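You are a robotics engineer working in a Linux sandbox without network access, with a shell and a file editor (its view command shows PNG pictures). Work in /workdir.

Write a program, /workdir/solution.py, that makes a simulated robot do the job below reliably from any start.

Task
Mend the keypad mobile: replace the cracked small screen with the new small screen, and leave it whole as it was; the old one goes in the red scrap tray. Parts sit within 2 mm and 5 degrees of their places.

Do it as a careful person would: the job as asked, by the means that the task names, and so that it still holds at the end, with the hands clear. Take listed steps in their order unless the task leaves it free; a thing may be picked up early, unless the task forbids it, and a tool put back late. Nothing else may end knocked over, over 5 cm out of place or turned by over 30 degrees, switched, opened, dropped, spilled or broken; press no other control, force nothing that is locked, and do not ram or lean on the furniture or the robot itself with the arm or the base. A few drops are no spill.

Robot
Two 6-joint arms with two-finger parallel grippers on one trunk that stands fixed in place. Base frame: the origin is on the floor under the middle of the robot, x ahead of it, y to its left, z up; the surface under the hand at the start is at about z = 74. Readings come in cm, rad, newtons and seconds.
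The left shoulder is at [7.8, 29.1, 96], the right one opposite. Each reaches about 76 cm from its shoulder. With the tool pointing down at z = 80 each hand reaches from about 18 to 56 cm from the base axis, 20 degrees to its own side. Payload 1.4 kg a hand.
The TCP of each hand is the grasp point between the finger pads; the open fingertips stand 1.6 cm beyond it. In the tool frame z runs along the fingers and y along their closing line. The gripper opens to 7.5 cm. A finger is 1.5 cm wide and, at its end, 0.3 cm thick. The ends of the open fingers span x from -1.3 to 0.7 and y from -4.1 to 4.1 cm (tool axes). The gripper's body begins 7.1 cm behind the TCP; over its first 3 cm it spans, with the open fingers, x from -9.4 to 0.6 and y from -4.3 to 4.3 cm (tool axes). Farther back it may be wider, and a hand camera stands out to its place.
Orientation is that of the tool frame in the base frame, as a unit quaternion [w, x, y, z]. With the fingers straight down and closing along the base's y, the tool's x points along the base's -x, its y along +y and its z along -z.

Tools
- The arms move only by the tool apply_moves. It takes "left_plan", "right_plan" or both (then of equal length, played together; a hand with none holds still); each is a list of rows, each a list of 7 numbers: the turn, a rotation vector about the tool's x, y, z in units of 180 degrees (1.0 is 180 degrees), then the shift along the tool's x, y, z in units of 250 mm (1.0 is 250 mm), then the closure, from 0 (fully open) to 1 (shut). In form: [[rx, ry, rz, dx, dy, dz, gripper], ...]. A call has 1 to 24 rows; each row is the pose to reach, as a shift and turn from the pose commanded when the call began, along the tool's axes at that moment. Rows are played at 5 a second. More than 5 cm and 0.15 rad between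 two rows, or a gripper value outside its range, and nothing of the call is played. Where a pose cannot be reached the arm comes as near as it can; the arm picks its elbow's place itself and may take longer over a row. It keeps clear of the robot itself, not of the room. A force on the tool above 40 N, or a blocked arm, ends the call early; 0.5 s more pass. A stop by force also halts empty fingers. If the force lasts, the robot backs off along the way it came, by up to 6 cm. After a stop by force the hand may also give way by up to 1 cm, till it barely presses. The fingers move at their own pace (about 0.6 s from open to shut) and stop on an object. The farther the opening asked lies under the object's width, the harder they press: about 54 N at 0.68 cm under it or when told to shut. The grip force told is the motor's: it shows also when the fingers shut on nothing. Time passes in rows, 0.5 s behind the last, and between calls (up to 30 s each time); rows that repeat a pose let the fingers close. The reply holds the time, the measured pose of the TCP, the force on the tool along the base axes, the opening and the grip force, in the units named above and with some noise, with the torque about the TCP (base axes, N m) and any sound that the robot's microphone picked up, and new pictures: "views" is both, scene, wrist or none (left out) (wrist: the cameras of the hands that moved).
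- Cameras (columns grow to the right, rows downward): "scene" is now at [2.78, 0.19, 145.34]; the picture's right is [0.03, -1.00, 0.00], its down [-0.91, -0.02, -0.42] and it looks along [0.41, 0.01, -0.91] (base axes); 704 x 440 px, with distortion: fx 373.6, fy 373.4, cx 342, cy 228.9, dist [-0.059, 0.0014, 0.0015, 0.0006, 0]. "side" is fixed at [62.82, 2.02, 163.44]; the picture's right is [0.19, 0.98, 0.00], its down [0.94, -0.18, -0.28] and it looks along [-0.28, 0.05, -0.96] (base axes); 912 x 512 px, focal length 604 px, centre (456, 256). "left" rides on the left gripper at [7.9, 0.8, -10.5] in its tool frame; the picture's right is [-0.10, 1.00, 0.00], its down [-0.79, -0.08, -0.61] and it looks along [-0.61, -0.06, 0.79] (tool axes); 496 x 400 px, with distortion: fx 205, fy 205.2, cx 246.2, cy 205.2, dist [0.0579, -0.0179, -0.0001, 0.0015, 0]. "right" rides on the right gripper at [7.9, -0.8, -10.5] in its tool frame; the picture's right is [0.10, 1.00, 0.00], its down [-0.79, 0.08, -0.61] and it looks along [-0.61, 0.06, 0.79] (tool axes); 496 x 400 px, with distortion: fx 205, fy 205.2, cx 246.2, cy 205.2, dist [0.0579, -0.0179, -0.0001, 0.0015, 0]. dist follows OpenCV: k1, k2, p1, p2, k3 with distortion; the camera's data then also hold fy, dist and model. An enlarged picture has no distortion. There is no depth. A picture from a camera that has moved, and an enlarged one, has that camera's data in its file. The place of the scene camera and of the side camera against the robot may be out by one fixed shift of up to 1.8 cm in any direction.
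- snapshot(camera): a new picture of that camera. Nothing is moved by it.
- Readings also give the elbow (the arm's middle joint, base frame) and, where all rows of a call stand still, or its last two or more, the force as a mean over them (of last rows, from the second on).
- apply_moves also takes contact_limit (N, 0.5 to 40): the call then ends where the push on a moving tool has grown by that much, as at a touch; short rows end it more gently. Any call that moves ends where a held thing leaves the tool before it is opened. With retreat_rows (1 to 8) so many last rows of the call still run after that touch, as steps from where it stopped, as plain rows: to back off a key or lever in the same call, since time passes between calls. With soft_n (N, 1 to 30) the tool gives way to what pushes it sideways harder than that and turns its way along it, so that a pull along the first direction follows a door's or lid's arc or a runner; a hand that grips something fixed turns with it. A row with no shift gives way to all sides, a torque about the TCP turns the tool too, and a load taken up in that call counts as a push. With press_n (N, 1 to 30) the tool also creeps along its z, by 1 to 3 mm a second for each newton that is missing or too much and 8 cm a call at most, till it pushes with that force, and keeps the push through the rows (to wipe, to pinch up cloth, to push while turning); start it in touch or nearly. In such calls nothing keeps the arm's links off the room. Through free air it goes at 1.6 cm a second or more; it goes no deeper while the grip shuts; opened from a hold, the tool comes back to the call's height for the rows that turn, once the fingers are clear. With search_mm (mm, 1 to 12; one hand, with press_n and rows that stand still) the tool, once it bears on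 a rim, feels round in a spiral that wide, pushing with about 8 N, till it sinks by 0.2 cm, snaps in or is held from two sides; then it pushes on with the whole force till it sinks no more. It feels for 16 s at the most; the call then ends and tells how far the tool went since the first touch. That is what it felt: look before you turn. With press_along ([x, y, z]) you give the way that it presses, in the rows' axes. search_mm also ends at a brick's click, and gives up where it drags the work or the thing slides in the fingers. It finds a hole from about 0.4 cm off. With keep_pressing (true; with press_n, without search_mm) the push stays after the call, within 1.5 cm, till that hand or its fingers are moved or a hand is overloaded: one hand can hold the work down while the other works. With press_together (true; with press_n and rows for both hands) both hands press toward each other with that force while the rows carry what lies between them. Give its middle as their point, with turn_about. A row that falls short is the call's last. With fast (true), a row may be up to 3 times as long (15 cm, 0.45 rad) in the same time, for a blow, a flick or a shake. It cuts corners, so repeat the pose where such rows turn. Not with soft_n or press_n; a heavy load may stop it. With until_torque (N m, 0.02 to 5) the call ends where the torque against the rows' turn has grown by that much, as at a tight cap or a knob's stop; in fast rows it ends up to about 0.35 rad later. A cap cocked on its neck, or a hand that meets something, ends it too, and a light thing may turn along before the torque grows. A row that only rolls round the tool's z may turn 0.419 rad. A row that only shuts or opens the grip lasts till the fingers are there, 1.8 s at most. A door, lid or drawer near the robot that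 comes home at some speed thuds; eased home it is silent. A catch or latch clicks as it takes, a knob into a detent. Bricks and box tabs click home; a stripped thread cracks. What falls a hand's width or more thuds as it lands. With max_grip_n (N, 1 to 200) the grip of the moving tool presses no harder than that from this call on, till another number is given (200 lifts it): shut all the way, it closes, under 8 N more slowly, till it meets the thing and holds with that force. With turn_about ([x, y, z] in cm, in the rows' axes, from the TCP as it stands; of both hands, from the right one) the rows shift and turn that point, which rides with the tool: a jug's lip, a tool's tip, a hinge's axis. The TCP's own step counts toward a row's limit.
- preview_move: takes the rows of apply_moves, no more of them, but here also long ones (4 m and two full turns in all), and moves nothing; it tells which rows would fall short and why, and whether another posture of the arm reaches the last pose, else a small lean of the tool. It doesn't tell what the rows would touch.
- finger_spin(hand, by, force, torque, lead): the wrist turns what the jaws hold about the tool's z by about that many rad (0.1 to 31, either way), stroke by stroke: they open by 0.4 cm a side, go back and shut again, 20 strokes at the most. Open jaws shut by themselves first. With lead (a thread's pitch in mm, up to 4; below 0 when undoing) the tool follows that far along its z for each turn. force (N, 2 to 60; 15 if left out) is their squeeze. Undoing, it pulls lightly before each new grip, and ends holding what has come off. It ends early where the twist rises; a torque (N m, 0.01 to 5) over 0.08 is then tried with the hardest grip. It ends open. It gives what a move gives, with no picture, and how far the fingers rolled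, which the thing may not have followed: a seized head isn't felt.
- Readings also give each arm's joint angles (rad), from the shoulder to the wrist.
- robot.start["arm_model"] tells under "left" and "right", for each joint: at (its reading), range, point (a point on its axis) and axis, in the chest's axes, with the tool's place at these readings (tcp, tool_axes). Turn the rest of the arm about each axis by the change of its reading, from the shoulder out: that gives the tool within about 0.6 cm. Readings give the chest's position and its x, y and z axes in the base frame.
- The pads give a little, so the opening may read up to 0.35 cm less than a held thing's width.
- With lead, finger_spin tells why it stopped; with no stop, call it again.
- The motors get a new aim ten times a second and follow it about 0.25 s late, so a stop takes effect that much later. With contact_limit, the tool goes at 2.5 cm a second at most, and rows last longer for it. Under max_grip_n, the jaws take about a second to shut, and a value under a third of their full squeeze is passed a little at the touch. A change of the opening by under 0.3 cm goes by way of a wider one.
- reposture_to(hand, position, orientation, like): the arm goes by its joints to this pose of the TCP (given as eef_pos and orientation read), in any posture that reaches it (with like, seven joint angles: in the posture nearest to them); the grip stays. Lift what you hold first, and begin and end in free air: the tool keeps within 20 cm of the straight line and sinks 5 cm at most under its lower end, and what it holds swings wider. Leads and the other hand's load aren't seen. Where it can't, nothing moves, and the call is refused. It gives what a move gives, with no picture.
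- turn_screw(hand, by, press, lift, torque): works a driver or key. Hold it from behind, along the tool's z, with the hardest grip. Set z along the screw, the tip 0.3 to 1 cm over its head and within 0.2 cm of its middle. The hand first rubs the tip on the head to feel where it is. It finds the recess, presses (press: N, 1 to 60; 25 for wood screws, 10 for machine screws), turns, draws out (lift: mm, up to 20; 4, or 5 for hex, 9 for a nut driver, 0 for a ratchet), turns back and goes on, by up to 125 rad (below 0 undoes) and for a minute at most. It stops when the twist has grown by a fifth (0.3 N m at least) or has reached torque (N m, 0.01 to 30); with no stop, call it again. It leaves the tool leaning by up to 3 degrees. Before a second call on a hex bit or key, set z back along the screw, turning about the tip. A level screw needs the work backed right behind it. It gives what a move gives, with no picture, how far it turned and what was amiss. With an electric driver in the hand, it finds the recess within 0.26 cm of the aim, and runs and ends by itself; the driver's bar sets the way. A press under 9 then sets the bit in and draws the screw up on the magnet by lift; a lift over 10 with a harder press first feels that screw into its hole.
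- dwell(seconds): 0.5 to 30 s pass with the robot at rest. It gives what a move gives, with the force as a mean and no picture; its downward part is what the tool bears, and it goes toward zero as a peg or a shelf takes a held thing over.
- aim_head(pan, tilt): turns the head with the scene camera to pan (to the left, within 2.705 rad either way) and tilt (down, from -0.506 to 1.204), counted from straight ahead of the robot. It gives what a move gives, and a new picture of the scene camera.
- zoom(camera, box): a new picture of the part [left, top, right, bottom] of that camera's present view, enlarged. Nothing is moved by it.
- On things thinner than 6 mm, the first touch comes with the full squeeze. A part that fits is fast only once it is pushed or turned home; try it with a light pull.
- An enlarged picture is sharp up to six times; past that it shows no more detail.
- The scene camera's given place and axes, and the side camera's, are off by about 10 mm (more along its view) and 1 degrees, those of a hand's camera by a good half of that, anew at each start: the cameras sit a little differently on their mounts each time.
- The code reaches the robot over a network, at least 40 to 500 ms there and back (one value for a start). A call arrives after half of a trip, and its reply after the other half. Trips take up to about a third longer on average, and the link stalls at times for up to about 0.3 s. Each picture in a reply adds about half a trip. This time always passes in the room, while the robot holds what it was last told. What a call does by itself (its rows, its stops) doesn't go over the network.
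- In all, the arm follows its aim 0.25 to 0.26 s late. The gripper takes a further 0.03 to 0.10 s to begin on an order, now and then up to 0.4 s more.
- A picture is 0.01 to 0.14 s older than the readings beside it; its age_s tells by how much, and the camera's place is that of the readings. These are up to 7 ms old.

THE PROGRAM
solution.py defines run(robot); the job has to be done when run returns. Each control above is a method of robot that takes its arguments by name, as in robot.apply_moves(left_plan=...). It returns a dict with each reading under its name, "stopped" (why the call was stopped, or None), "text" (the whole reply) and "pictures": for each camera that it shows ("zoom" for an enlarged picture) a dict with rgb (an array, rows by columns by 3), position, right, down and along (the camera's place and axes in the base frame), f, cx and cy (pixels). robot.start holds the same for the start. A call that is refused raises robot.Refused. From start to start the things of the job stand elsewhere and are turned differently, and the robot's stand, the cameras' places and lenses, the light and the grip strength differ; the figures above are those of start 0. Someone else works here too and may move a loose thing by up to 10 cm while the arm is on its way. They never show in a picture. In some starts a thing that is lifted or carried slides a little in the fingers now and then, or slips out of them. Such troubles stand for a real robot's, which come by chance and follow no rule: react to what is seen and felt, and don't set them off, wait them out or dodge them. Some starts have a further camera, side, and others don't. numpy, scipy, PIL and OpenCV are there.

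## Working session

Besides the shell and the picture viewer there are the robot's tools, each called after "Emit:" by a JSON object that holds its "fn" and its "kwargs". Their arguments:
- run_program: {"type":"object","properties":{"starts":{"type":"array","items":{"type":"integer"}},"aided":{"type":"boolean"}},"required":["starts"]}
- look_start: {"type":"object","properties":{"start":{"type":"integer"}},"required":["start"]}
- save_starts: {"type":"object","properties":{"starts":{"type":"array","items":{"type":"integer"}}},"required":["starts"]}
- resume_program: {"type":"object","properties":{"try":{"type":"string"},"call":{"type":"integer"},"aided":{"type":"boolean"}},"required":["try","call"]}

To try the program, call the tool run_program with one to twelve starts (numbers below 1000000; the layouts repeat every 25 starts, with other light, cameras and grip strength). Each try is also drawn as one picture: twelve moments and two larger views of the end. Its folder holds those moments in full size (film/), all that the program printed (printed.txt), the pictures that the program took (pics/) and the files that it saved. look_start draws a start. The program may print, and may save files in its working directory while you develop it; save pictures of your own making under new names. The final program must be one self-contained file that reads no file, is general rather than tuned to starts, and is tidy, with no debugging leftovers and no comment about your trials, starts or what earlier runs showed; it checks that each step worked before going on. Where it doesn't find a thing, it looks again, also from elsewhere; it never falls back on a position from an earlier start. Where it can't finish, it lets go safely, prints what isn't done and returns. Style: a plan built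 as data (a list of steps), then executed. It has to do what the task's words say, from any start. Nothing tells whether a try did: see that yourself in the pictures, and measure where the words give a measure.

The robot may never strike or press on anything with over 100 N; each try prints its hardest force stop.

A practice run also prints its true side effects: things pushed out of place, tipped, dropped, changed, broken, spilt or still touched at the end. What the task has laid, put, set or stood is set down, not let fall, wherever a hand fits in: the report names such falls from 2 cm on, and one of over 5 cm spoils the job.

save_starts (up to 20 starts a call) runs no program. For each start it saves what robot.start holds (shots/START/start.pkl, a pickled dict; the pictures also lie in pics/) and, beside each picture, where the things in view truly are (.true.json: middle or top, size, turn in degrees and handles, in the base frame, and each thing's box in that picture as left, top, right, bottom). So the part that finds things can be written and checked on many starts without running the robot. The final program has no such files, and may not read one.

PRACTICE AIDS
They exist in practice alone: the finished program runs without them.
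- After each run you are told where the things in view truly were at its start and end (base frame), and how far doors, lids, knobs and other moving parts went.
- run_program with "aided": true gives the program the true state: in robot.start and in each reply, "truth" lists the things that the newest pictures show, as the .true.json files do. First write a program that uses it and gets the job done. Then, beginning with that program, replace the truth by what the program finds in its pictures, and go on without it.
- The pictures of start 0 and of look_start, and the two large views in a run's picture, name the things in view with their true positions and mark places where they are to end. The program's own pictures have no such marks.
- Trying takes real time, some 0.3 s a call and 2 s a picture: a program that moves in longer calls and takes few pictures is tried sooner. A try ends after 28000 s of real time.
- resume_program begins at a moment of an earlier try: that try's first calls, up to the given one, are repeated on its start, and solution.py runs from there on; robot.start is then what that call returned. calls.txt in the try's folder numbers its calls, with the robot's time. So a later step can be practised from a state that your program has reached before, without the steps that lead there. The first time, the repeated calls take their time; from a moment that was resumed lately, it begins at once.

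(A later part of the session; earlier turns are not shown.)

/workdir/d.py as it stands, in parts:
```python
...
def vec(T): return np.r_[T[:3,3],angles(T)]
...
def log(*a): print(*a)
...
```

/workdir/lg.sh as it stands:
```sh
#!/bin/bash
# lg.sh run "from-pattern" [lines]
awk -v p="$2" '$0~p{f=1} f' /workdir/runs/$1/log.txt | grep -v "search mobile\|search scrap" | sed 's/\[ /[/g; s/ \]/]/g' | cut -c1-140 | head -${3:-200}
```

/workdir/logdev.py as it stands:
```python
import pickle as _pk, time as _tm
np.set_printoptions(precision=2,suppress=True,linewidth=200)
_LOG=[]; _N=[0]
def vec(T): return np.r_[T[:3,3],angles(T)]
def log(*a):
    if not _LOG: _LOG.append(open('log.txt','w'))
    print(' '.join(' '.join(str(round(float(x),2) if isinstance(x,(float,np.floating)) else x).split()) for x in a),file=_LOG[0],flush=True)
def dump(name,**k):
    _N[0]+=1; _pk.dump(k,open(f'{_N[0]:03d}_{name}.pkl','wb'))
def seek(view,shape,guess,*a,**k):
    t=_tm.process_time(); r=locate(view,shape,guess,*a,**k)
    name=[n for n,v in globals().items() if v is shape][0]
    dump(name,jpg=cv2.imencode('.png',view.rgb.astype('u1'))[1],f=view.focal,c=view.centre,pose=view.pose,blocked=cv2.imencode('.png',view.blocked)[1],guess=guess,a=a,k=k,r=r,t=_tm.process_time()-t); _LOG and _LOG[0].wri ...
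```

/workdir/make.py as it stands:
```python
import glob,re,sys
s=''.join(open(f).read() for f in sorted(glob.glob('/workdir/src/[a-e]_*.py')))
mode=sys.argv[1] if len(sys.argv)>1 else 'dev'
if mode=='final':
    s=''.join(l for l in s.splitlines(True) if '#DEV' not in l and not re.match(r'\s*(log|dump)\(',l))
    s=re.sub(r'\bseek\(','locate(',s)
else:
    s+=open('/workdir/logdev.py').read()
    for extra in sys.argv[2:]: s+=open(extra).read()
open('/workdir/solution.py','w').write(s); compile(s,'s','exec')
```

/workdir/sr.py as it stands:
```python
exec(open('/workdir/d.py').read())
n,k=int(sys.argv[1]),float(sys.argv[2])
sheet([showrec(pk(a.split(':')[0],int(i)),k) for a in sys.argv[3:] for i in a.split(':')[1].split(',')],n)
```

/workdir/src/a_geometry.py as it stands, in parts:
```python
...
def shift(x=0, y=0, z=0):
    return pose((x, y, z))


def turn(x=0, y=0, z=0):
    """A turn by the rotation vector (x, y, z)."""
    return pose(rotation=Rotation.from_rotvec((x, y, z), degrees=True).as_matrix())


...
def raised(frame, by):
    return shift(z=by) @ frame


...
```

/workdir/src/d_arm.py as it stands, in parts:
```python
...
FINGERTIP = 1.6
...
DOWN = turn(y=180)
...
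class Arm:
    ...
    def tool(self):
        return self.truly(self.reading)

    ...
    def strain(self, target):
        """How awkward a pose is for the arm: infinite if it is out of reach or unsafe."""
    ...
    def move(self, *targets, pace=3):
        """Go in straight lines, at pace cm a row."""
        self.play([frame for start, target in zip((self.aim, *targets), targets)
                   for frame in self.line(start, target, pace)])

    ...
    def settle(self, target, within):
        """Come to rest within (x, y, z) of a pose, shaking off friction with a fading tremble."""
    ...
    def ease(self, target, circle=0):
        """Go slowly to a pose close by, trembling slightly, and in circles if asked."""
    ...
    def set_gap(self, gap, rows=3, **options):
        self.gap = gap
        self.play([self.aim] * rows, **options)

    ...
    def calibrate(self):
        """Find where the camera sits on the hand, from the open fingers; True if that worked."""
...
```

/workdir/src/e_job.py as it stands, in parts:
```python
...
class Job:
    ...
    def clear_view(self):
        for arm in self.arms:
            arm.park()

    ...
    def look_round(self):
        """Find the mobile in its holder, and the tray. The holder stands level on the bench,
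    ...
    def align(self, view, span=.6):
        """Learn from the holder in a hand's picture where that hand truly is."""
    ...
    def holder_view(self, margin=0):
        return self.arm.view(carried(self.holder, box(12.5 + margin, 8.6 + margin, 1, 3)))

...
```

View /workdir/v/a.png

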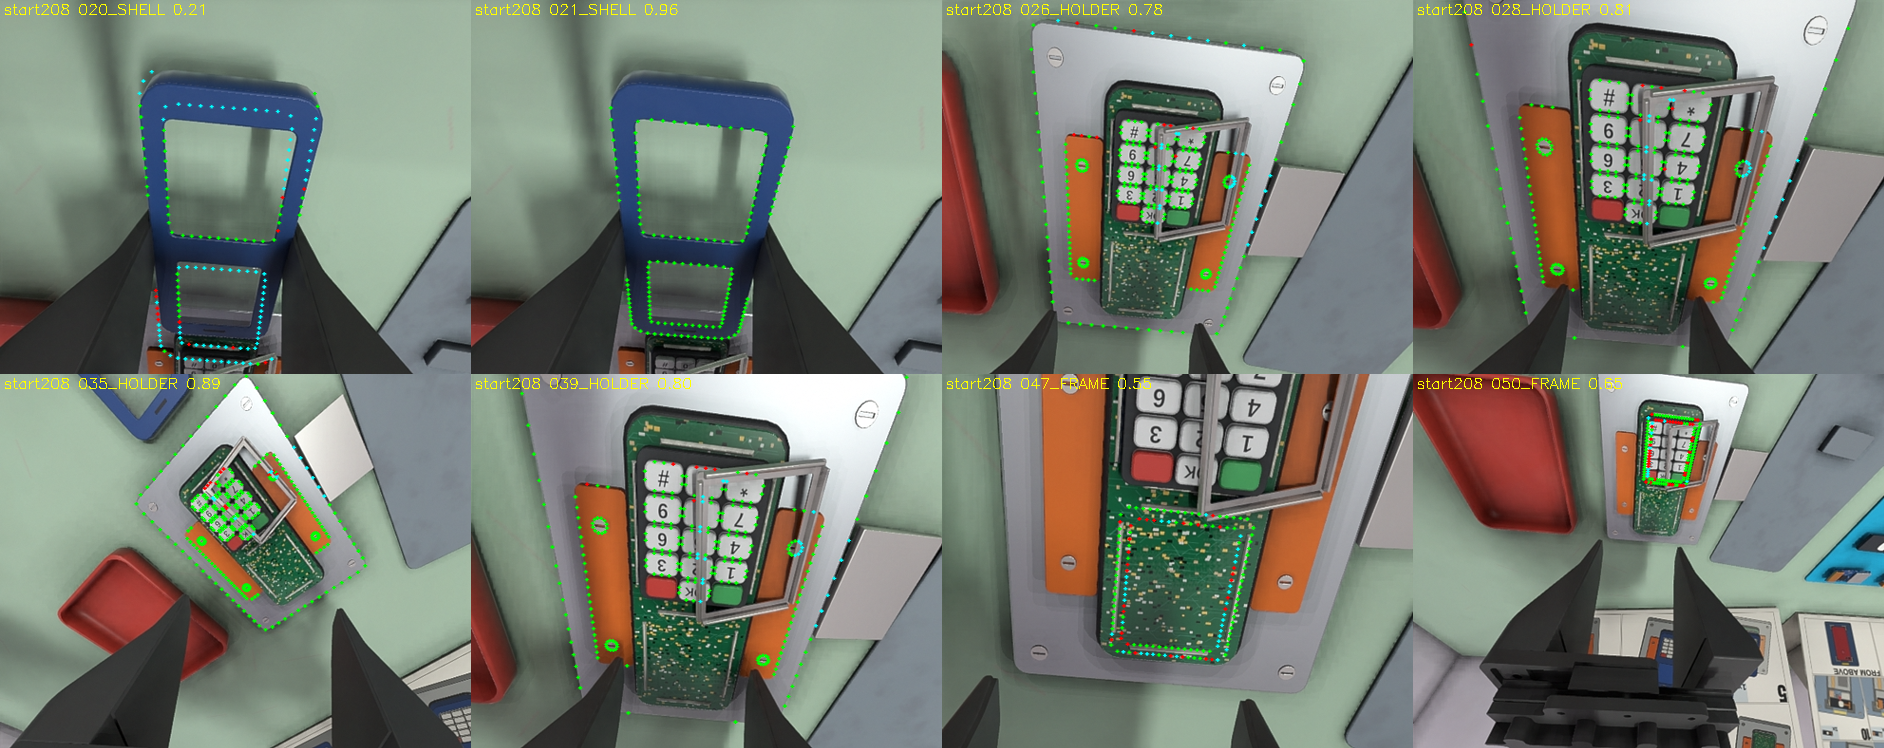

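```bash
cd /workdir && grep -B6 -A22 TROUBLE runs/017_start114/log.txt | grep -v "settle\|search mobile\|search scrap\|mount\|bias" | cut -c1-130; echo; grep -B5 -A14 TROUBLE runs/017_start215/log.txt | grep -v "settle\|search mobile\|search scrap\|mount\|bias" | cut -c1-130; grep -h "pushed\|seated\|heard" runs/017_start{114,200,202,203,215,219,221}/log.txt | sed 's/^#[0-9]* //' | tr '\n' ';' | sed 's/heard pop;//g; s/pushed/p/g; s/\[ /[/g'
```

```text
#24 align 0.94 [-0.04 -0.04 -0.01 0.01 0.16 0.08]
#25 align 0.91 [-0.04 -0.07 0.05 -0.08 -0.18 -0.04]
shut -0.05 [-0.07 -0.04 -0.14 0.1 -0.11 -0.14]
TROUBLE stopped in row 6 (left hand): the held thing left the tool; the commanded pose is now the measured one
grip screen clip left 0 7 True
#31 #32 align 0.9 [ 0.08 0.69 -0.06 0.17 0.01 0.35]
grip screen clip left 0 7 True
#33 #34 see screen clip 0.88 [-0.18 -0.68 1.33 -0.28 0.4 -0.51]
#35 align 0.95 [-0.08 -0.36 0.14 -0.13 -0.07 -0.59]
#36 align 0.89 [ 0.04 0.09 -0.02 0.18 0.18 0.1 ]
shut 0.0 [ 0.1 0.01 0.17 -0.16 0.22 -0.07]
#37 held screen clip 0.83 [ 0.04 0.02 0.01 -0.14 -0.73 0.22]
carry [30. -7. 74. 0. 0. 0.66]
heard pop
#38 held screen clip 0.83 [ 0.01 -0.01 0.01 -0.15 0.75 -0.07]
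touch -0.6 [2.14 1.8 1.45 1.25 0.87 0.54 0.27 0.28 0.26] [-1.1, 1.3, 3.9]
#39 #40 see screen clip 0.92 [-0.03 0.07 -0.07 0.11 0.74 -0.01]
==== put the cracked screen in the scrap tray

#24 align 0.98 [-0.06 -0.01 0.04 0.05 -0.05 0.09]
shut -0.04 [-0.08 -0.04 -0.11 -0.17 0.08 -0. ]
heard pop
TROUBLE stopped in row 8 (left hand): the held thing left the tool; the commanded pose is now the measured one
grip screen clip left 0 0 True
#30 #31 align 0.99 [ 0.02 0.35 0.04 0.01 -0.01 -0.08]
grip screen clip left 0 0 True
#32 #33 see screen clip 0.97 [ 0.2 -0.1 1.18 -4.31 -0.43 -0.52]
#34 align 0.98 [-0.04 -0.1 0.02 -0.06 -0.09 -0.09]
#35 align 0.99 [ 0.01 0.07 0. 0.08 -0.02 -0.02]
--
shut -0.05 [-0.04 0. -0.01 -0.05 0.02 0. ]
#45 held cracked screen 0.99 [-0.05 -0.02 -0.02 0.05 -0.1 -0.17]
carry [51.56 -1.67 74.76 -6.88 -4.48 44.98]
#46 tray 0.54 [ 0.54 0.53 -0.52 0.09 -0.22 -0.06]
#47 tray 0.56 [ 0.5 0.64 -0.6 -0.01 -0.06 -0.04]
TROUBLE the scrap tray does not show in the hand's picture
carry [ 37. -11. 74. 0. 0. 20.06]
touch -0.9 [1.97 1.68 1.47 1.14 0.78 0.52 0.34 0.09 0.06 0.06] [-3.5, 3.1, 3.1]
grip cracked screen left 180 0 True
#53 #54 align 0.99 [ 0.24 -0.42 -0.07 0.05 -0.34 0.14]
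grip cracked screen left 180 0 True
#55 #56 see cracked screen 0.99 [-0.46 0.25 0.06 -0.53 1.28 -0.06]
#57 see cracked screen 0.96 [ 0.11 0.06 0.02 0.06 -0.04 -0.05]
--
#80 seated 0.99 [ 0.05 -0.04 -0.04 0.23 0.03 -0.07]
==== click on the screen clip
grip screen clip left 0 0 True
#82 #83 see screen clip 0.98 [ 0.2 0.6 -0.08 0.01 -0.08 0.33]
#84 see screen clip 0.02 [-1.02 -1.19 0. 0.02 -0.07 -6.99]
TROUBLE the screen clip is no longer under the hand
grip screen clip left 0 0 True
#90 #91 align 0.99 [ 0.26 0.3 -0.17 -0.13 0.12 0.04]
grip screen clip left 0 0 True
#92 #93 see screen clip 0.21 [-3.68 -3.53 0.79 -0.09 0.47 3.09]
#94 #95 see screen clip 0.63 [-6.04 7.5 -1.13 0.45 0.11 0.08]
#96 search screen clip True 0.41 [ 41.96 6.07 74.57 0.51 -0.18 -133.05]
#97 search screen clip True 0.44 [ 41.24 5.97 74.87 -0.48 -1.96 135.28]
#98 search screen clip True 0.35 [31.39 -4.81 74.54 -0.17 -0.33 41.24]
p 0.1 [0.09 -0.09 0.18];p 0.3 [0.07 -0.06 0.17];p 0.3 [0.07 -0.26 0.1 ];p 0.1 [0.09 -0.05 0.19];p 0.3 [0.07 -0.05 0.17];p 0.3 [0.08 -0.09 0.19];seated 0.99 [0. 0.01 -0.02 0.17 -0.12 -0.4 ];heard snap;p 0.35 [0.06 0.02 -0.07];seated 0.87 [-0.03 -0. 0.04 -0.02 -0.09 0.15];p 0.35 [0.08 -0. 0.04];heard snap;p 0.7 [0.02 -0.01 -0.09];seated 0.94 [-0. -0. 0.01 0.08 0.11 0.04];p 0.1 [0. -0. 0.09];p 0.3 [0.01 -0.03 0.08];p 0.3 [-0.08 -0.13 0.05];seated 0.99 [0.02 0.03 -0.04 0.07 -0.08 0.08];heard snap;p 0.35 [0.01 -0.01 -0.09];seated 0.96 [-0.01 -0. 0.01 0.09 -0.15 0.18];heard snap;p 0.35 [-0.01 -0.01 -0.02];seated 0.93 [0. -0. 0.01 0.02 0.04 0.13];p 0.1 [0.06 -0.09 0.15];p 0.3 [-0. -0.13 0.16];p 0.3 [0.08 -0.3 0.11];p 0.1 [0.02 -0.05 0.15];p 0.3 [0.08 -0.13 0.11];p 0.3 [0.12 -0.42 0.12];p 0.1 [0.02 -0.08 0.15];p 0.3 [0.03 -0.17 0.11];p 0.3 [-0. -0.14 0.07];seated 0.91 [0.07 -0.01 -0.08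 0.36 -0.01 0.16];heard snap;p 0.35 [0.05 0. -0.08];seated 0.9 [-0.01 0. 0.01 0.09 0.05 0.01];heard snap;p 0.35 [-0.03 -0.03 -0. ];seated 0.92 [0. -0. 0. -0.05 0.12 -0.02];p 0.1 [0.06 -0.07 0.13];p 0.3 [0.04 -0.06 0.11];p 0.3 [0.01 -0.13 0.11];seated 1.0 [0.01 0.02 -0.04 0.21 0.01 -0.39];heard snap;p 0.35 [0.07 0. -0.11];seated 0.95 [-0.01 -0. 0.01 0. -0.14 -0.34];p 0.35 [-0. -0.1 0.06];heard snap;p 0.7 [-0.04 -0.03 -0.07];seated 0.9 [0. -0. 0. 0.11 0.03 0.01];p 0.1 [0.03 -0.03 -0. ];seated 0.99 [0.05 -0.04 -0.04 0.23 0.03 -0.07];heard snap;p 0.35 [-0. 0.04 -0.1 ];seated 0.82 [0.01 -0. 0.02 -0.42 -0.17 -0.23];p 0.35 [-0.06 -0.1 0.06];heard snap;p 0.7 [-0.11 -0.11 -0.15];seated 0.94 [0.01 -0. -0.01 0.04 0.05 0.14];p 0.1 [0.03 -0.08 0.12];p 0.3 [0.05 -0.14 0.11];p 0.3 [0.08 -0.11 0.12];seated 0.99 [-0. 0.01 -0.01 0.09 -0.09 0.3 ];heard snap;p 0.35 [-0.13 0.02 -0.11];seated 0.94 [0.01 -0. 0.02 0.05 -0.3 0.22];p 0.35 [0.01 -0.03 0.05];heard snap;p 0.7 [-0.01 -0. -0.08];seated 0.82 [0. 0. 0.02 -0.14 -0.16 -0.06];p 0.1 [0.04 0. 0.07];p 0.3 [0.06 -0.01 0.05];seated 1.0 [0.04 -0.03 -0.02 0.13 -0.05 -0.02];heard snap;p 0.35 [0.08 -0.02 -0.01];seated 0.97 [-0.02 -0. 0.02 -0.04 0.05 0.33];p 0.35 [0.06 -0.02 0.1 ];heard snap;p 0.7 [-0.03 0.03 -0.01];seated 0.92 [0. 0. 0. 0.01 0.04 0.11];
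```

```bash
cd /workdir && grep -h " tray 0" runs/017*/log.txt | cut -d' ' -f3 | tr '\n' ' '; ./lg.sh 017_start215 "#94" 22 | cut -c1-100; python3 sr.py 3 1 017_start215:46,47,83,84,95 015_start0:48
cat > exp.py <<'EOF'
def run(robot):
    job=Job(robot); job.look_round(); job.calibrate(); arm=job.arm
    for pitch in (0,7,14,21,-7,-14):
        hold=shift(z=.55*abs(np.sin(np.radians(pitch))))@turn(y=-pitch)@shift(z=FINGERTIP)@DOWN
        T=job.holder@shift(0,0,1.416)@hold
        if arm.strain(T)==np.inf or arm.strain(raised(T,3))==np.inf: continue
        arm.set_gap(6.1); arm.move(raised(T,3)); job.align(job.holder_view(),1); arm.settle(raised(T,.9),.2); job.align(job.holder_view(),1)
        out=[]
        for d in (.1,.5):
            arm.ease(raised(T,-d)); out.append(vec(inv(job.holder)@arm.tool@inv(hold))[2]-1.416)
        job.align(job.holder_view(),1); out.append(vec(inv(job.holder)@arm.tool@inv(hold))[2]-1.416)
        log('TOUCH',arm.side,pitch,np.array(out)); arm.move(raised(T,3))
    job.clear_view()
EOF
python3 make.py dev exp.py
```

```text
0.96 0.98 0.95 0.95 0.89 0.73 0.94 0.95 0.54 0.56 0.9 0.5 0.94 0.98 0.98 #94 #95 see screen clip 0.63 [-6.04 7.5 -1.13 0.45 0.11 0.08]
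#96 search screen clip True 0.41 [41.96 6.07 74.57 0.51 -0.18 -133.05]
#97 search screen clip True 0.44 [41.24 5.97 74.87 -0.48 -1.96 135.28]
#98 search screen clip True 0.35 [31.39 -4.81 74.54 -0.17 -0.33 41.24]
#99 search screen clip True 0.28 [33.09 -17.28 74.51 0.05 -0.21 44.84]
#100 search screen clip True 0.68 [45.46 9.76 75.05 1.91 -0.17 -134.95]
#101 search screen clip True 0.52 [45.11 9.34 75.44 -0.62 -0.1 44.93]
#102 search screen clip True 0.37 [51.86 -6.35 74.5 0.01 0.16 -44.84]
#103 search screen clip True 0.33 [51.85 -6.36 74.48 -0.04 0.1 -45.06]
#104 search screen clip True 0.05 [20.4 -29.95 74.5 0.1 -0.09 -135.08]
#105 search screen clip True 0.17 [24.49 27.31 74.48 -0.07 0.23 43.06]
#106 search screen clip True 0.18 [58.64 -36.42 74.5 -0.01 0.02 35.91]
#107 search screen clip True 0.27 [68.64 22.08 74.46 -1.32 -0.2 -148.65]
#108 search screen clip True 0.41 [31.37 33.8 74.64 0.61 1.17 137.7]
#109 search screen clip True 0.3 [31.38 33.78 75. 1.17 -0.11 -44.89]
#110 search screen clip True 0.38 [23.72 38.41 74.38 -0.37 0.12 -46.92]
#111 search screen clip True 0.26 [23.29 38.39 74.36 0.31 0.4 133.16]
#112 search screen clip True 0.35 [56.87 29.36 74.52 -0.02 0.89 26.54]
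#113 search screen clip False 0.66 [41.67 -10.82 74.95 0.16 0.61 -153.07]
#114 search screen clip False 0.53 [41.5 -10.93 75.29 0.87 -2.15 -155.5]
#115 search screen clip False 0.47 [37.04 6.28 73.82 -0.6 0.2 -132.42]
#116 search screen clip False 0.37 [37.15 6.23 73.58 -1.55 -1.01 -135.8]
```

View /workdir/v/a.png

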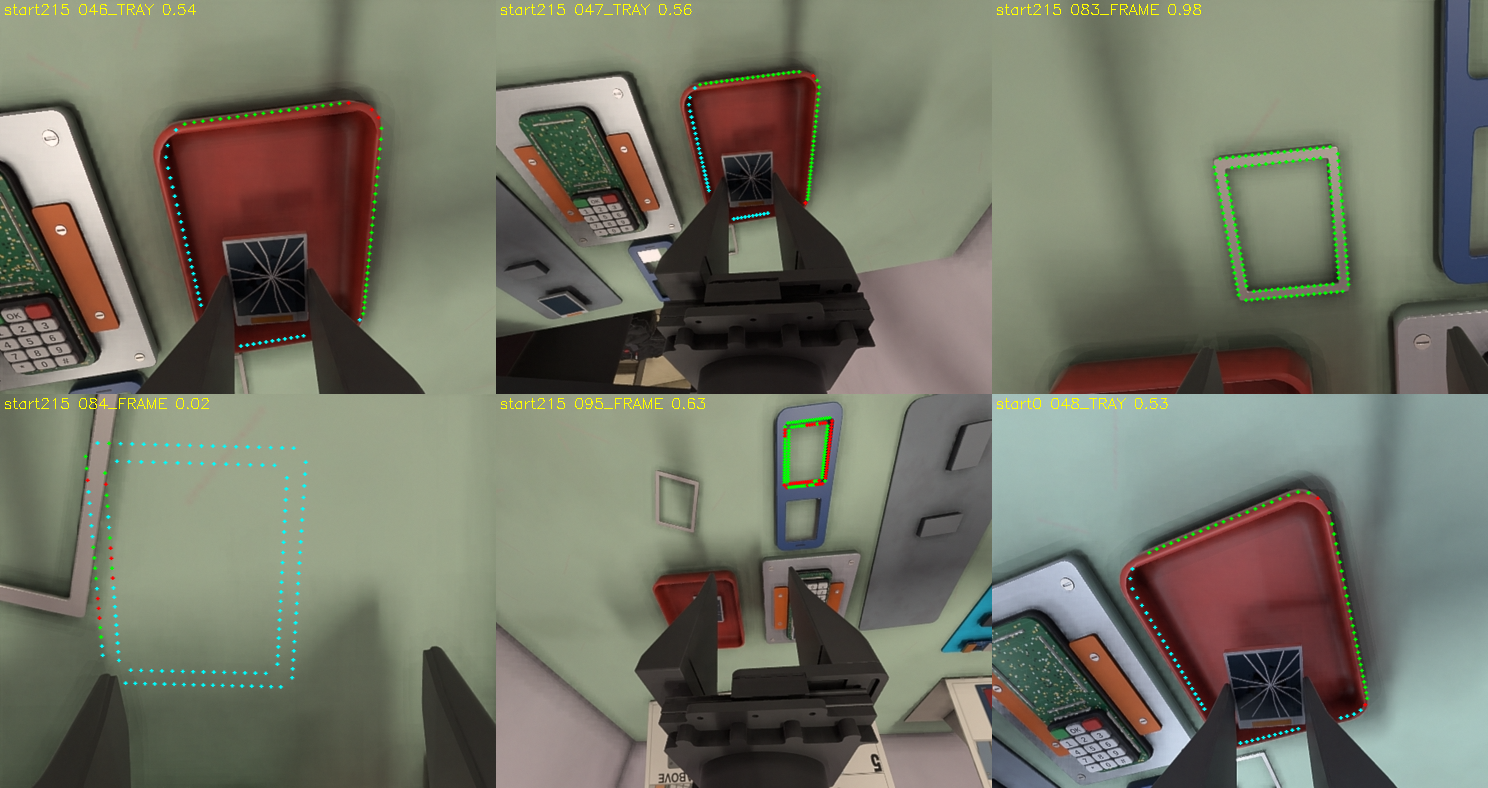

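Emit:
{"fn": "run_program", "kwargs": {"starts": [114,202,221]}}

```text
start 114: the program ran to its end; ended at 122 s after 53 calls; force stops 0; side effects: none; picture: runs/018_start114/film.png
truly, at the start (base frame, cm): keypad middle [41.2, -0.5, 76.2], turned -90.0 degrees; new small screen middle [32.0, 13.6, 75.2], turned -90.0 degrees; front cover middle [43.8, -0.5, 76.0], turned -90.0 degrees; cracked small screen middle [46.4, -0.5, 76.0], turned -90.0 degrees; scrap top [43.8, -13.5, 74.4], turned -90.0 degrees; vibration motor middle [33.1, 26.0, 75.2], turned -93.0 degrees; earpiece middle [38.1, 26.0, 75.2], turned -87.0 degrees; parts mat middle [40.8, 13.7, 74.5], turned -90.0 degrees; charging port board middle [43.3, 26.0, 75.2], turned -93.0 degrees; red scrap tray middle [43.8, -13.5, 75.1], turned -90.0 degrees; fingerprint sensor plate middle [48.5, 26.0, 75.0], turned -92.0 degrees; parts mat middle [43.3, 30.0, 74.5], turned -90.0 degrees; slotted speaker mesh middle [33.7, 34.2, 75.1], turned -90.0 degrees; loudspeaker middle [39.3, 34.2, 75.2], turned -87.0 degrees; twin camera middle [44.9, 34.2, 75.3], turned -94.0 degrees; small main board middle [53.9, 26.0, 75.2], turned -88.0 degrees
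truly, at the end (base frame, cm): keypad middle [41.2, -0.5, 76.2], turned -90.0 degrees; new small screen middle [32.0, 13.6, 75.2], turned -90.0 degrees; screen clip middle [46.4, -0.5, 76.1], turned -90.0 degrees; front cover middle [43.8, -0.5, 76.0], turned -90.0 degrees; cracked small screen middle [46.4, -0.5, 76.0], turned -90.0 degrees; scrap top [43.8, -13.5, 74.4], turned -90.0 degrees; slotted speaker mesh middle [33.7, 34.2, 75.1], turned -90.0 degrees; loudspeaker middle [39.3, 34.2, 75.2], turned -87.0 degrees; vibration motor middle [33.1, 26.0, 75.2], turned -93.0 degrees; earpiece middle [38.1, 26.0, 75.2], turned -87.0 degrees; twin camera middle [44.9, 34.2, 75.3], turned -94.0 degrees; parts mat middle [43.3, 30.0, 74.5], turned -90.0 degrees; charging port board middle [43.3, 26.0, 75.2], turned -93.0 degrees; fingerprint sensor plate middle [48.5, 26.0, 75.0], turned -92.0 degrees; compact battery middle [52.3, 34.2, 75.3], turned -92.0 degrees; small main board middle [53.9, 26.0, 75.2], turned -88.0 degrees

start 202: the program ran to its end; ended at 168 s after 73 calls; force stops 0; side effects: none; picture: runs/018_start202/film.png
truly, at the start (base frame, cm): keypad middle [40.1, 4.0, 76.2], turned -45.0 degrees; new small screen middle [22.8, 3.7, 75.2], turned -36.0 degrees; front cover middle [41.9, 5.9, 76.0], turned -45.0 degrees; cracked small screen middle [43.8, 7.7, 76.0], turned -45.0 degrees; scrap top [51.1, -3.3, 74.4], turned -45.0 degrees; parts mat middle [28.1, 10.8, 74.5], turned -36.0 degrees; fingerprint sensor plate middle [26.5, 27.9, 75.0], turned -47.0 degrees; charging port board middle [22.8, 24.2, 75.2], turned -48.0 degrees; small main board middle [30.3, 31.7, 75.2], turned -43.0 degrees; parts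 mat middle [20.0, 27.1, 74.5], turned -45.0 degrees; twin camera middle [18.2, 31.2, 75.3], turned -49.0 degrees; red scrap tray middle [51.1, -3.3, 75.1], turned -45.0 degrees; compact battery middle [23.4, 36.4, 75.3], turned -47.0 degrees; leaflet middle [63.6, 30.6, 87.3], turned -50.0 degrees; leaflet middle [29.5, 60.6, 87.3], turned -45.0 degrees
truly, at the end (base frame, cm): keypad middle [40.1, 4.0, 76.2], turned -45.0 degrees; new small screen middle [22.8, 3.7, 75.2], turned -36.0 degrees; screen clip middle [43.8, 7.7, 76.1], turned -45.0 degrees; front cover middle [41.9, 5.9, 76.0], turned -45.0 degrees; cracked small screen middle [43.8, 7.7, 76.0], turned -45.0 degrees; scrap top [51.1, -3.3, 74.4], turned -45.0 degrees; compact battery middle [23.4, 36.4, 75.3], turned -47.0 degrees; leaflet middle [29.5, 60.6, 87.3], turned -45.0 degrees; small main board middle [30.3, 31.7, 75.2], turned -43.0 degrees; fingerprint sensor plate middle [26.5, 27.9, 75.0], turned -47.0 degrees; twin camera middle [18.2, 31.2, 75.3], turned -49.0 degrees; parts mat middle [20.0, 27.1, 74.5], turned -45.0 degrees; charging port board middle [22.8, 24.2, 75.2], turned -48.0 degrees; earpiece middle [19.2, 20.6, 75.2], turned -42.0 degrees; leaflet middle [63.6, 30.6, 87.3], turned -50.0 degrees; parts mat middle [28.1, 10.8, 74.5], turned -36.0 degrees

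start 221: the program ran to its end; ended at 115 s after 44 calls; force stops 0; side effects: none; picture: runs/018_start221/film.png
truly, at the start (base frame, cm): keypad middle [46.2, -5.5, 76.2], turned -90.0 degrees; new small screen middle [34.0, 9.3, 75.2], turned -97.0 degrees; front cover middle [48.8, -5.5, 76.0], turned -90.0 degrees; cracked small screen middle [51.4, -5.5, 76.0], turned -90.0 degrees; scrap top [48.8, -18.5, 74.4], turned -90.0 degrees; vibration motor middle [38.1, 21.0, 75.2], turned -93.0 degrees; parts mat middle [42.7, 8.2, 74.5], turned -97.0 degrees; earpiece middle [43.1, 21.0, 75.2], turned -87.0 degrees; charging port board middle [48.3, 21.0, 75.2], turned -93.0 degrees; slotted speaker mesh middle [38.7, 29.2, 75.1], turned -90.0 degrees; loudspeaker middle [44.3, 29.2, 75.2], turned -87.0 degrees; red scrap tray middle [48.8, -18.5, 75.1], turned -90.0 degrees; parts mat middle [48.3, 25.0, 74.5], turned -90.0 degrees; fingerprint sensor plate middle [53.5, 21.0, 75.0], turned -92.0 degrees; twin camera middle [49.9, 29.2, 75.3], turned -94.0 degrees; small main board middle [58.9, 21.0, 75.2], turned -88.0 degrees
truly, at the end (base frame, cm): keypad middle [46.2, -5.5, 76.2], turned -90.0 degrees; new small screen middle [34.0, 9.3, 75.2], turned -97.0 degrees; screen clip middle [51.4, -5.5, 76.1], turned -90.0 degrees; front cover middle [48.8, -5.5, 76.0], turned -90.0 degrees; cracked small screen middle [51.4, -5.5, 76.0], turned -90.0 degrees; scrap top [48.8, -18.5, 74.4], turned -90.0 degrees; slotted speaker mesh middle [38.7, 29.2, 75.1], turned -90.0 degrees; loudspeaker middle [44.3, 29.2, 75.2], turned -87.0 degrees; vibration motor middle [38.1, 21.0, 75.2], turned -93.0 degrees; earpiece middle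 [43.1, 21.0, 75.2], turned -87.0 degrees; twin camera middle [49.9, 29.2, 75.3], turned -94.0 degrees; parts mat middle [48.3, 25.0, 74.5], turned -90.0 degrees; charging port board middle [48.3, 21.0, 75.2], turned -93.0 degrees; red scrap tray middle [48.8, -18.5, 75.1], turned -90.0 degrees; compact battery middle [57.3, 29.2, 75.3], turned -92.0 degrees; fingerprint sensor plate middle [53.5, 21.0, 75.0], turned -92.0 degrees
```

```bash
cd /workdir; grep -h "TOUCH\|mount" runs/018*/log.txt;  ./lg.sh 017_start215 "#117" 14 | cut -c1-100
```

```text
mount [ 0.29 -0.16 -0.64 -0.53 -0.03 -0.04] 0.98
TOUCH left 0 [0.1 0.07 0.08]
TOUCH left 7 [0.07 0.05 0.07]
TOUCH left 14 [0.07 0.06 0.1 ]
TOUCH left 21 [0.08 0.06 0.08]
mount [-0.33 -0.32 0.26 0.02 -0.52 0.46] 0.82
TOUCH left 0 [0.13 0.11 0.12]
TOUCH left 7 [0.08 0.07 0.11]
TOUCH left 14 [0.12 0.1 0.13]
TOUCH left 21 [0.09 0.08 0.12]
TOUCH left -7 [0.12 0.13 0.15]
TOUCH left -14 [0.15 0.16 0.18]
mount [ 0. -0.68 -0.7 0. -0.56 0.59] 0.83
TOUCH right 7 [0.12 0.02 0.07]
TOUCH right 14 [0.06 0.07 0.07]
TOUCH right 21 [0.08 0.05 0.07]
#117 search screen clip False 0.91 [43.4 -11.6 73.4 -0.23 0.63 23.81]
#118 search screen clip False 0.83 [43.4 -11.57 73.59 -0.8 0.29 23.59]
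grip screen clip left 180 -14 True
#119 #120 see screen clip 0.98 [-1.16 0.13 0.46 -0.78 1.32 1.48]
#121 see screen clip 0.93 [0.09 -0.02 0.03 -0.1 -0.22 0.3]
settle [-0.03 0.09 -0.17]
#122 see screen clip 0.78 [0. 0. 0.03 0.41 -0.8 -0.27]
settle [0.07 -0.16 0.17]
settle [0.04 0.01 0.15]
settle [0.08 -0.02 0.17]
settle [0.1 -0.06 0.14]
settle [0.05 -0.05 0.14]
settle [0.02 0.08 0.14]
settle [0.06 -0.09 0.15]
```

```bash
cd /workdir; wc -l src/*.py; cat src/a_geometry.py src/b_vision.py
```

```text
   85 src/a_geometry.py
  231 src/b_vision.py
   56 src/c_things.py
  293 src/d_arm.py
  553 src/e_job.py
 1218 total
"""Replace the cracked screen of a keypad mobile.

The cover and the clip are taken off and laid on the bench, the cracked screen goes
into the red tray, the new one into its seat, and clip and cover are clicked back on.
Things are found by laying their outlines over the pictures: roughly with the head's
camera, then to a few tenths of a millimetre with the camera of the working hand.

Lengths are in cm, angles in degrees (joints in rad), and poses are 4 x 4 matrices.
A thing's own frame has its origin under its middle, z up and x along its length,
from the keypad's end of the mobile to the screen's.
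"""
from dataclasses import dataclass
from itertools import cycle, product

import cv2
import numpy as np
from numpy.linalg import inv, norm
from scipy.optimize import least_squares
from scipy.spatial.transform import Rotation


class Trouble(Exception):
    """Something did not go as it should."""


# ---------------------------------------------------------------- poses

def pose(position=(0, 0, 0), rotation=np.eye(3)):
    matrix = np.eye(4)
    matrix[:3, :3], matrix[:3, 3] = rotation, position
    return matrix


def shift(x=0, y=0, z=0):
    return pose((x, y, z))


def turn(x=0, y=0, z=0):
    """A turn by the rotation vector (x, y, z)."""
    return pose(rotation=Rotation.from_rotvec((x, y, z), degrees=True).as_matrix())


def angles(frame):
    return Rotation.from_matrix(frame[:3, :3]).as_rotvec(degrees=True)


def heading(frame):
    return np.degrees(np.arctan2(frame[1, 0], frame[0, 0]))


def tilt(frame):
    return np.degrees(np.arccos(np.clip(frame[2, 2], -1, 1)))


def levelled(frame):
    return pose(frame[:3, 3]) @ turn(z=heading(frame))


def raised(frame, by):
    return shift(z=by) @ frame


def at_height(frame, z):
    return raised(frame, z - frame[2, 3])


def apart(one, other):
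    """The distance between two poses, seen from above."""
    return norm((one - other)[:2, 3])


def between(start, end, share):
    position = start[:3, 3] + share * (end[:3, 3] - start[:3, 3])
    return pose(position, start[:3, :3]) @ turn(*share * angles(inv(start) @ end))


def carried(frame, points):
    """Points given in a frame, in that frame's parent."""
    return np.asarray(points, float) @ frame[:3, :3].T + frame[:3, 3]


def box(length, width, low, high):
    return np.array(list(product((-length / 2, length / 2), (-width / 2, width / 2), (low, high))))


# ---------------------------------------------------------------- outlines in pictures

# How the colour inside an edge differs from that outside it, as weights of R, G and B.
LIGHT = np.array([1, 1, 1]) / 3
ORANGE = np.array([1., 0, -1])
BLUE = -ORANGE
GREY = np.array([.5, -1, .5])
RED = np.array([1., -1, 0])
ANY = np.zeros(3)

# A point on an edge, its outward normal, and the bottom and top of the wall below it.
# A wall that blurs the edge where it shows has the bottom nan.
EDGE = np.dtype([('xy', float, 2), ('normal', float, 2), ('z', float, 2), ('tint', float, 3)])


def rectangle(length, width, z, tint, centre=(0, 0), corner=.1, spacing=.2, hole=False):
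    """Edge points round a rectangle with rounded corners; z is a height or (bottom, top)."""
    half = np.array([length, width]) / 2 - corner
    points = []
    for axis, sign in product((0, 1), (1, -1)):
        normal, along = sign * np.eye(2)[axis], np.eye(2)[1 - axis]
        count = round(2 * half[1 - axis] / spacing)
        points += [(half * (normal + along * ((2 * i + 1) / count - 1)), normal)
                   for i in range(count)]
    count = 4 * int(1.6 * corner / spacing)
    for i in range(count):
        angle = (i + .5) / count * 2 * np.pi
        normal = np.array([np.cos(angle), np.sin(angle)])
        points.append((half * np.sign(normal), normal))
    return np.array([(centre + xy + corner * normal, -normal if hole else normal,
                      np.broadcast_to(z, 2), tint) for xy, normal in points], EDGE)


class View:
    """A picture without distortion, and where its camera was."""

    def __init__(self, picture):
        self.rgb = picture['rgb'].astype(np.float32)
        self.focal, self.centre = picture['f'], np.array([picture['cx'], picture['cy']])
        axes = np.array([picture['right'], picture['down'], picture['along']]).T
        self.pose = pose(picture['position'], Rotation.from_matrix(axes).as_matrix())
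        self.blocked = np.zeros(self.rgb.shape[:2], np.uint8)

    @property
    def size(self):
        return np.array(self.rgb.shape[1::-1])

    def pixels(self, points):
        seen = carried(inv(self.pose), points)
        return seen[..., :2] / np.maximum(seen[..., 2:], .1) * self.focal + self.centre

    def sample(self, image, pixels, border=cv2.BORDER_REPLICATE, **options):
        pixels = pixels.astype(np.float32)
        return cv2.remap(image, pixels, None, cv2.INTER_LINEAR, borderMode=border, **options)

    def block(self, corners):
        """Leave out of account whatever lies behind a convex body."""
        hull = cv2.convexHull(self.pixels(corners).clip(-9999, 9999).astype(np.int32))
        cv2.fillConvexPoly(self.blocked, hull, 1)
        cv2.polylines(self.blocked, [hull], True, 1, 5)

    def shows(self, pixels):
        return self.sample(self.blocked, pixels, cv2.BORDER_CONSTANT, borderValue=1) == 0

    def from_above(self, frame, half, cell):
        """The plane z = 0 of a frame, drawn square (columns x, rows y), and where it shows."""
        steps = np.arange(-half, half + 1) * cell
        grid = np.stack(np.broadcast_arrays(steps[None], steps[:, None], 0.), -1)
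        pixels = self.pixels(carried(frame, grid))
        coarseness = cell * self.focal / norm(frame[:3, 3] - self.pose[:3, 3])
        smooth = cv2.GaussianBlur(self.rgb, (0, 0), max(.35 * coarseness, .3))
        return self.sample(smooth, pixels), self.shows(pixels)

    def edge_normals(self, points, tangents, outward):
        """Edge points in pixels, with the picture's outward normals and its pixels per cm."""
        pixels = self.pixels(points)
        normals = (self.pixels(points + .01 * tangents) - pixels)[:, ::-1] * (1, -1)
        normals /= norm(normals, axis=1, keepdims=True)
        scale = ((self.pixels(points + .01 * outward) - pixels) * normals).sum(1) * 100
        return pixels, normals * np.sign(scale)[:, None], np.abs(scale)

    def nearest_edges(self, pixels, normals, tints, reach):
        """Where, within reach along each normal, the colour steps, and by how much."""
        limit = np.ceil(reach.max()) + 2
        steps = np.arange(-limit, limit + .1, .5)
        lines = pixels[:, None] + normals[:, None] * steps[:, None]
        aside = (normals[:, ::-1] * (1, -1))[:, None]
        colour = sum(self.sample(self.rgb, lines + k * aside) for k in (-1, 0, 1)) / 3
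        fall = (colour[:, :-4] + colour[:, 1:-3] - colour[:, 3:-1] - colour[:, 4:]) / 2
        fall = np.where(tints.any(1)[:, None], (fall * tints[:, None]).sum(2),
                        norm(fall, axis=2) / 1.7)
        steps, before, here, after = steps[3:-3], fall[:, :-2], fall[:, 1:-1], fall[:, 2:]
        away = steps / reach[:, None]
        peaks = (here >= before) & (here > after) & (np.abs(away) <= 1)
        best = np.arange(len(pixels)), (peaks * here * np.exp(-away ** 2 / 2)).argmax(1)
        bend = np.minimum(before[best] - 2 * here[best] + after[best], -1e-6)
        offset = steps[best[1]] + peaks[best] * (before[best] - after[best]) / bend / 4
        return pixels + normals * offset[:, None], peaks[best] * here[best]


@dataclass(eq=False)
class Shape:
    """A thing's edges, and the body (length, width, top) that hides the low ones."""
    edges: np.ndarray
    body: tuple = None

    @property
    def radius(self):
        return norm(self.edges['xy'], axis=1).max()

    def surroundings(self, frame, margin):
        """Corners of the room that the thing takes up, with a margin round it."""
        length, width = 2 * (np.abs(self.edges['xy']).max(0) + margin)
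        return carried(frame, box(length, width, 0, self.edges['z'][:, 1].max()))

    def silhouette(self, eye):
        """The edge points as they show from a place in the thing's frame, and which do."""
        edges = self.edges
        wall_shows = ((eye[:2] - edges['xy']) * edges['normal']).sum(1) > 0
        heights = np.where(wall_shows, *edges['z'].T)
        points, visible = np.c_[edges['xy'], np.nan_to_num(heights)], ~np.isnan(heights)
        if self.body:
            length, width, top = self.body
            for z in np.linspace(top - 1.2, top, 5):
                share = (z - points[:, 2:]) / (eye[2] - points[:, 2:])
                crossing = np.abs(points + share * (eye - points))[:, :2]
                inside = (crossing < (length / 2, width / 2)).all(1)
                visible &= ~(inside & (share[:, 0] > 0) & (points[:, 2] < top - .5))
        return points, visible


def match(view, shape, guess, span, turns, cell):
    """Try a shape at every shift within span and every turn; give (score, pose) of the best."""
    edges = shape.edges
    level = np.median(edges['z'][:, 1])
    room, radius = int(span / cell), int((shape.radius + 2) / cell)
    image, shown = view.from_above(guess @ shift(z=level), room + radius, cell)
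    image = cv2.GaussianBlur(image, (0, 0), .7)
    slope = np.stack([cv2.Sobel(image, -1, 1, 0), cv2.Sobel(image, -1, 0, 1)], -1) / 8
    eye = (inv(guess) @ view.pose)[:3, 3]
    maps = {}

    def agreement(direction, tint):
        """How well each place agrees with an edge of one of 16 directions."""
        if (direction, *tint) not in maps:
            cos, sin = np.cos(direction * np.pi / 8), np.sin(direction * np.pi / 8)
            across, along = slope @ np.float32([cos, sin]), slope @ np.float32([-sin, cos])
            if tint.any():
                across, along = -across @ np.float32(tint), along @ np.float32(tint)
            else:
                across, along = norm(across, axis=2) / 1.7, norm(along, axis=2) / 1.7
            value = np.maximum(across - np.abs(along) / 2, 0) / (np.hypot(across, along) + 2)
            value = .6 * cv2.dilate(value, np.ones((3, 3))) + .4 * value
            maps[direction, *tint] = np.where(shown, value, np.float32(.35))
        return maps[direction, *tint]

    best = -1, guess
    for angle in turns:
        spin = turn(z=angle)
        points, visible = shape.silhouette(carried(spin.T, eye))
        points = carried(spin, points)
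        points += (eye - points) * (level - points[:, 2:]) / (eye[2] - points[:, 2:])
        cells = (np.round(points[:, :2] / cell).astype(int) + radius).clip(0, 2 * radius)
        normals = np.degrees(np.arctan2(*edges['normal'].T[::-1])) + angle
        directions = np.round(normals / 22.5).astype(int) % 16
        score = sum(agreement(direction, tint)[y:y + 2 * room + 1, x:x + 2 * room + 1]
                    for (x, y), direction, tint
                    in zip(cells[visible], directions[visible], edges['tint'][visible]))
        _, top, _, (x, y) = cv2.minMaxLoc(score / np.float32(visible.sum()))
        if top > best[0]:
            best = top, guess @ shift((x - room) * cell, (y - room) * cell) @ spin
    return best


def fit(view, shape, guess, reaches, height, lean):
    """Refine a pose on the picture's edges; give the share of edges that agree, and the pose.

    height and lean say how far the guess may be out in those respects.
    """
    edges, frame = shape.edges, guess
    outward = np.c_[edges['normal'], np.zeros(len(edges))]
    stiffness = 1 / np.r_[1, 1, height, np.radians([lean, lean, 10])] ** 2
    for reach in reaches:
        points, visible = shape.silhouette((inv(frame) @ view.pose)[:3, 3])
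        pixels, normals, scale = view.edge_normals(
            carried(frame, points), np.cross(outward, (0, 0, 1)) @ frame[:3, :3].T,
            outward @ frame[:3, :3].T)
        visible &= view.shows(pixels[None])[0]
        found, contrast = view.nearest_edges(pixels, normals, edges['tint'],
                                             (reach * scale).clip(2, 40))
        usable = visible & (contrast > 4)
        if usable.sum() < 15:
            return 0., frame
        for _ in range(5):
            local = inv(view.pose) @ frame
            seen = carried(local, points)
            misses = ((found - view.pixels(carried(frame, points))) * normals).sum(1)
            push = np.c_[normals, -(normals * seen[:, :2]).sum(1) / seen[:, 2]]
            push = push * view.focal / seen[:, 2:] @ local[:3, :3]
            jacobian = np.c_[push, np.cross(points, push)]
            spread = max(2.2 * np.median(np.abs(misses[usable])), .5)
            weights = usable * np.minimum(contrast / 30, 1) / (1 + (misses / spread) ** 2) ** 2
            weighted = jacobian.T * weights / (2 * spread) ** 2
            moved = inv(guess) @ frame
            moved = np.r_[moved[:3, 3], np.radians(angles(moved))]
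            step = np.linalg.solve(weighted @ jacobian + np.diag(stiffness),
                                   weighted @ misses - stiffness * moved)
            frame = frame @ shift(*step[:3]) @ turn(*np.degrees(step[3:]))
    agree = usable / (1 + (misses / np.maximum(.03 * scale, .8)) ** 4)
    view.last = dict(pixels=pixels, found=found, normals=normals, usable=usable, visible=visible, agree=agree > .5, misses=misses)  #DEV
    ends = np.abs(outward[:, 0]) > np.abs(outward[:, 1])
    return min(agree[group].sum() / max(visible[group].sum(), .45 * group.sum())
               for group in (ends, ~ends)), frame


def locate(view, shape, guess, span, swing, rises=(0,), height=.5, lean=4):
    """Find a shape within span and swing of a guess, trying it at some heights above that.

    Gives the share of its edges that show there, and its pose.
    """
    ray = view.pose[:3, 3] - guess[:3, 3]
    cell = max(.05, span / 120, min(span / 12, .12), .8 * norm(ray) / view.focal)
    count = int(np.radians(swing) * shape.radius / (2.5 * cell)) + 1
    turns = np.linspace(-swing, swing, 2 * count + 1)
    reaches = np.geomspace(2.5 * cell, .05, 4)
    starts = [match(view, shape, pose(ray * rise / ray[2]) @ guess, span, turns, cell)[1]
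              for rise in rises]
    return max((fit(view, shape, start, reaches, height, lean) for start in starts),
               key=lambda result: result[0])
```

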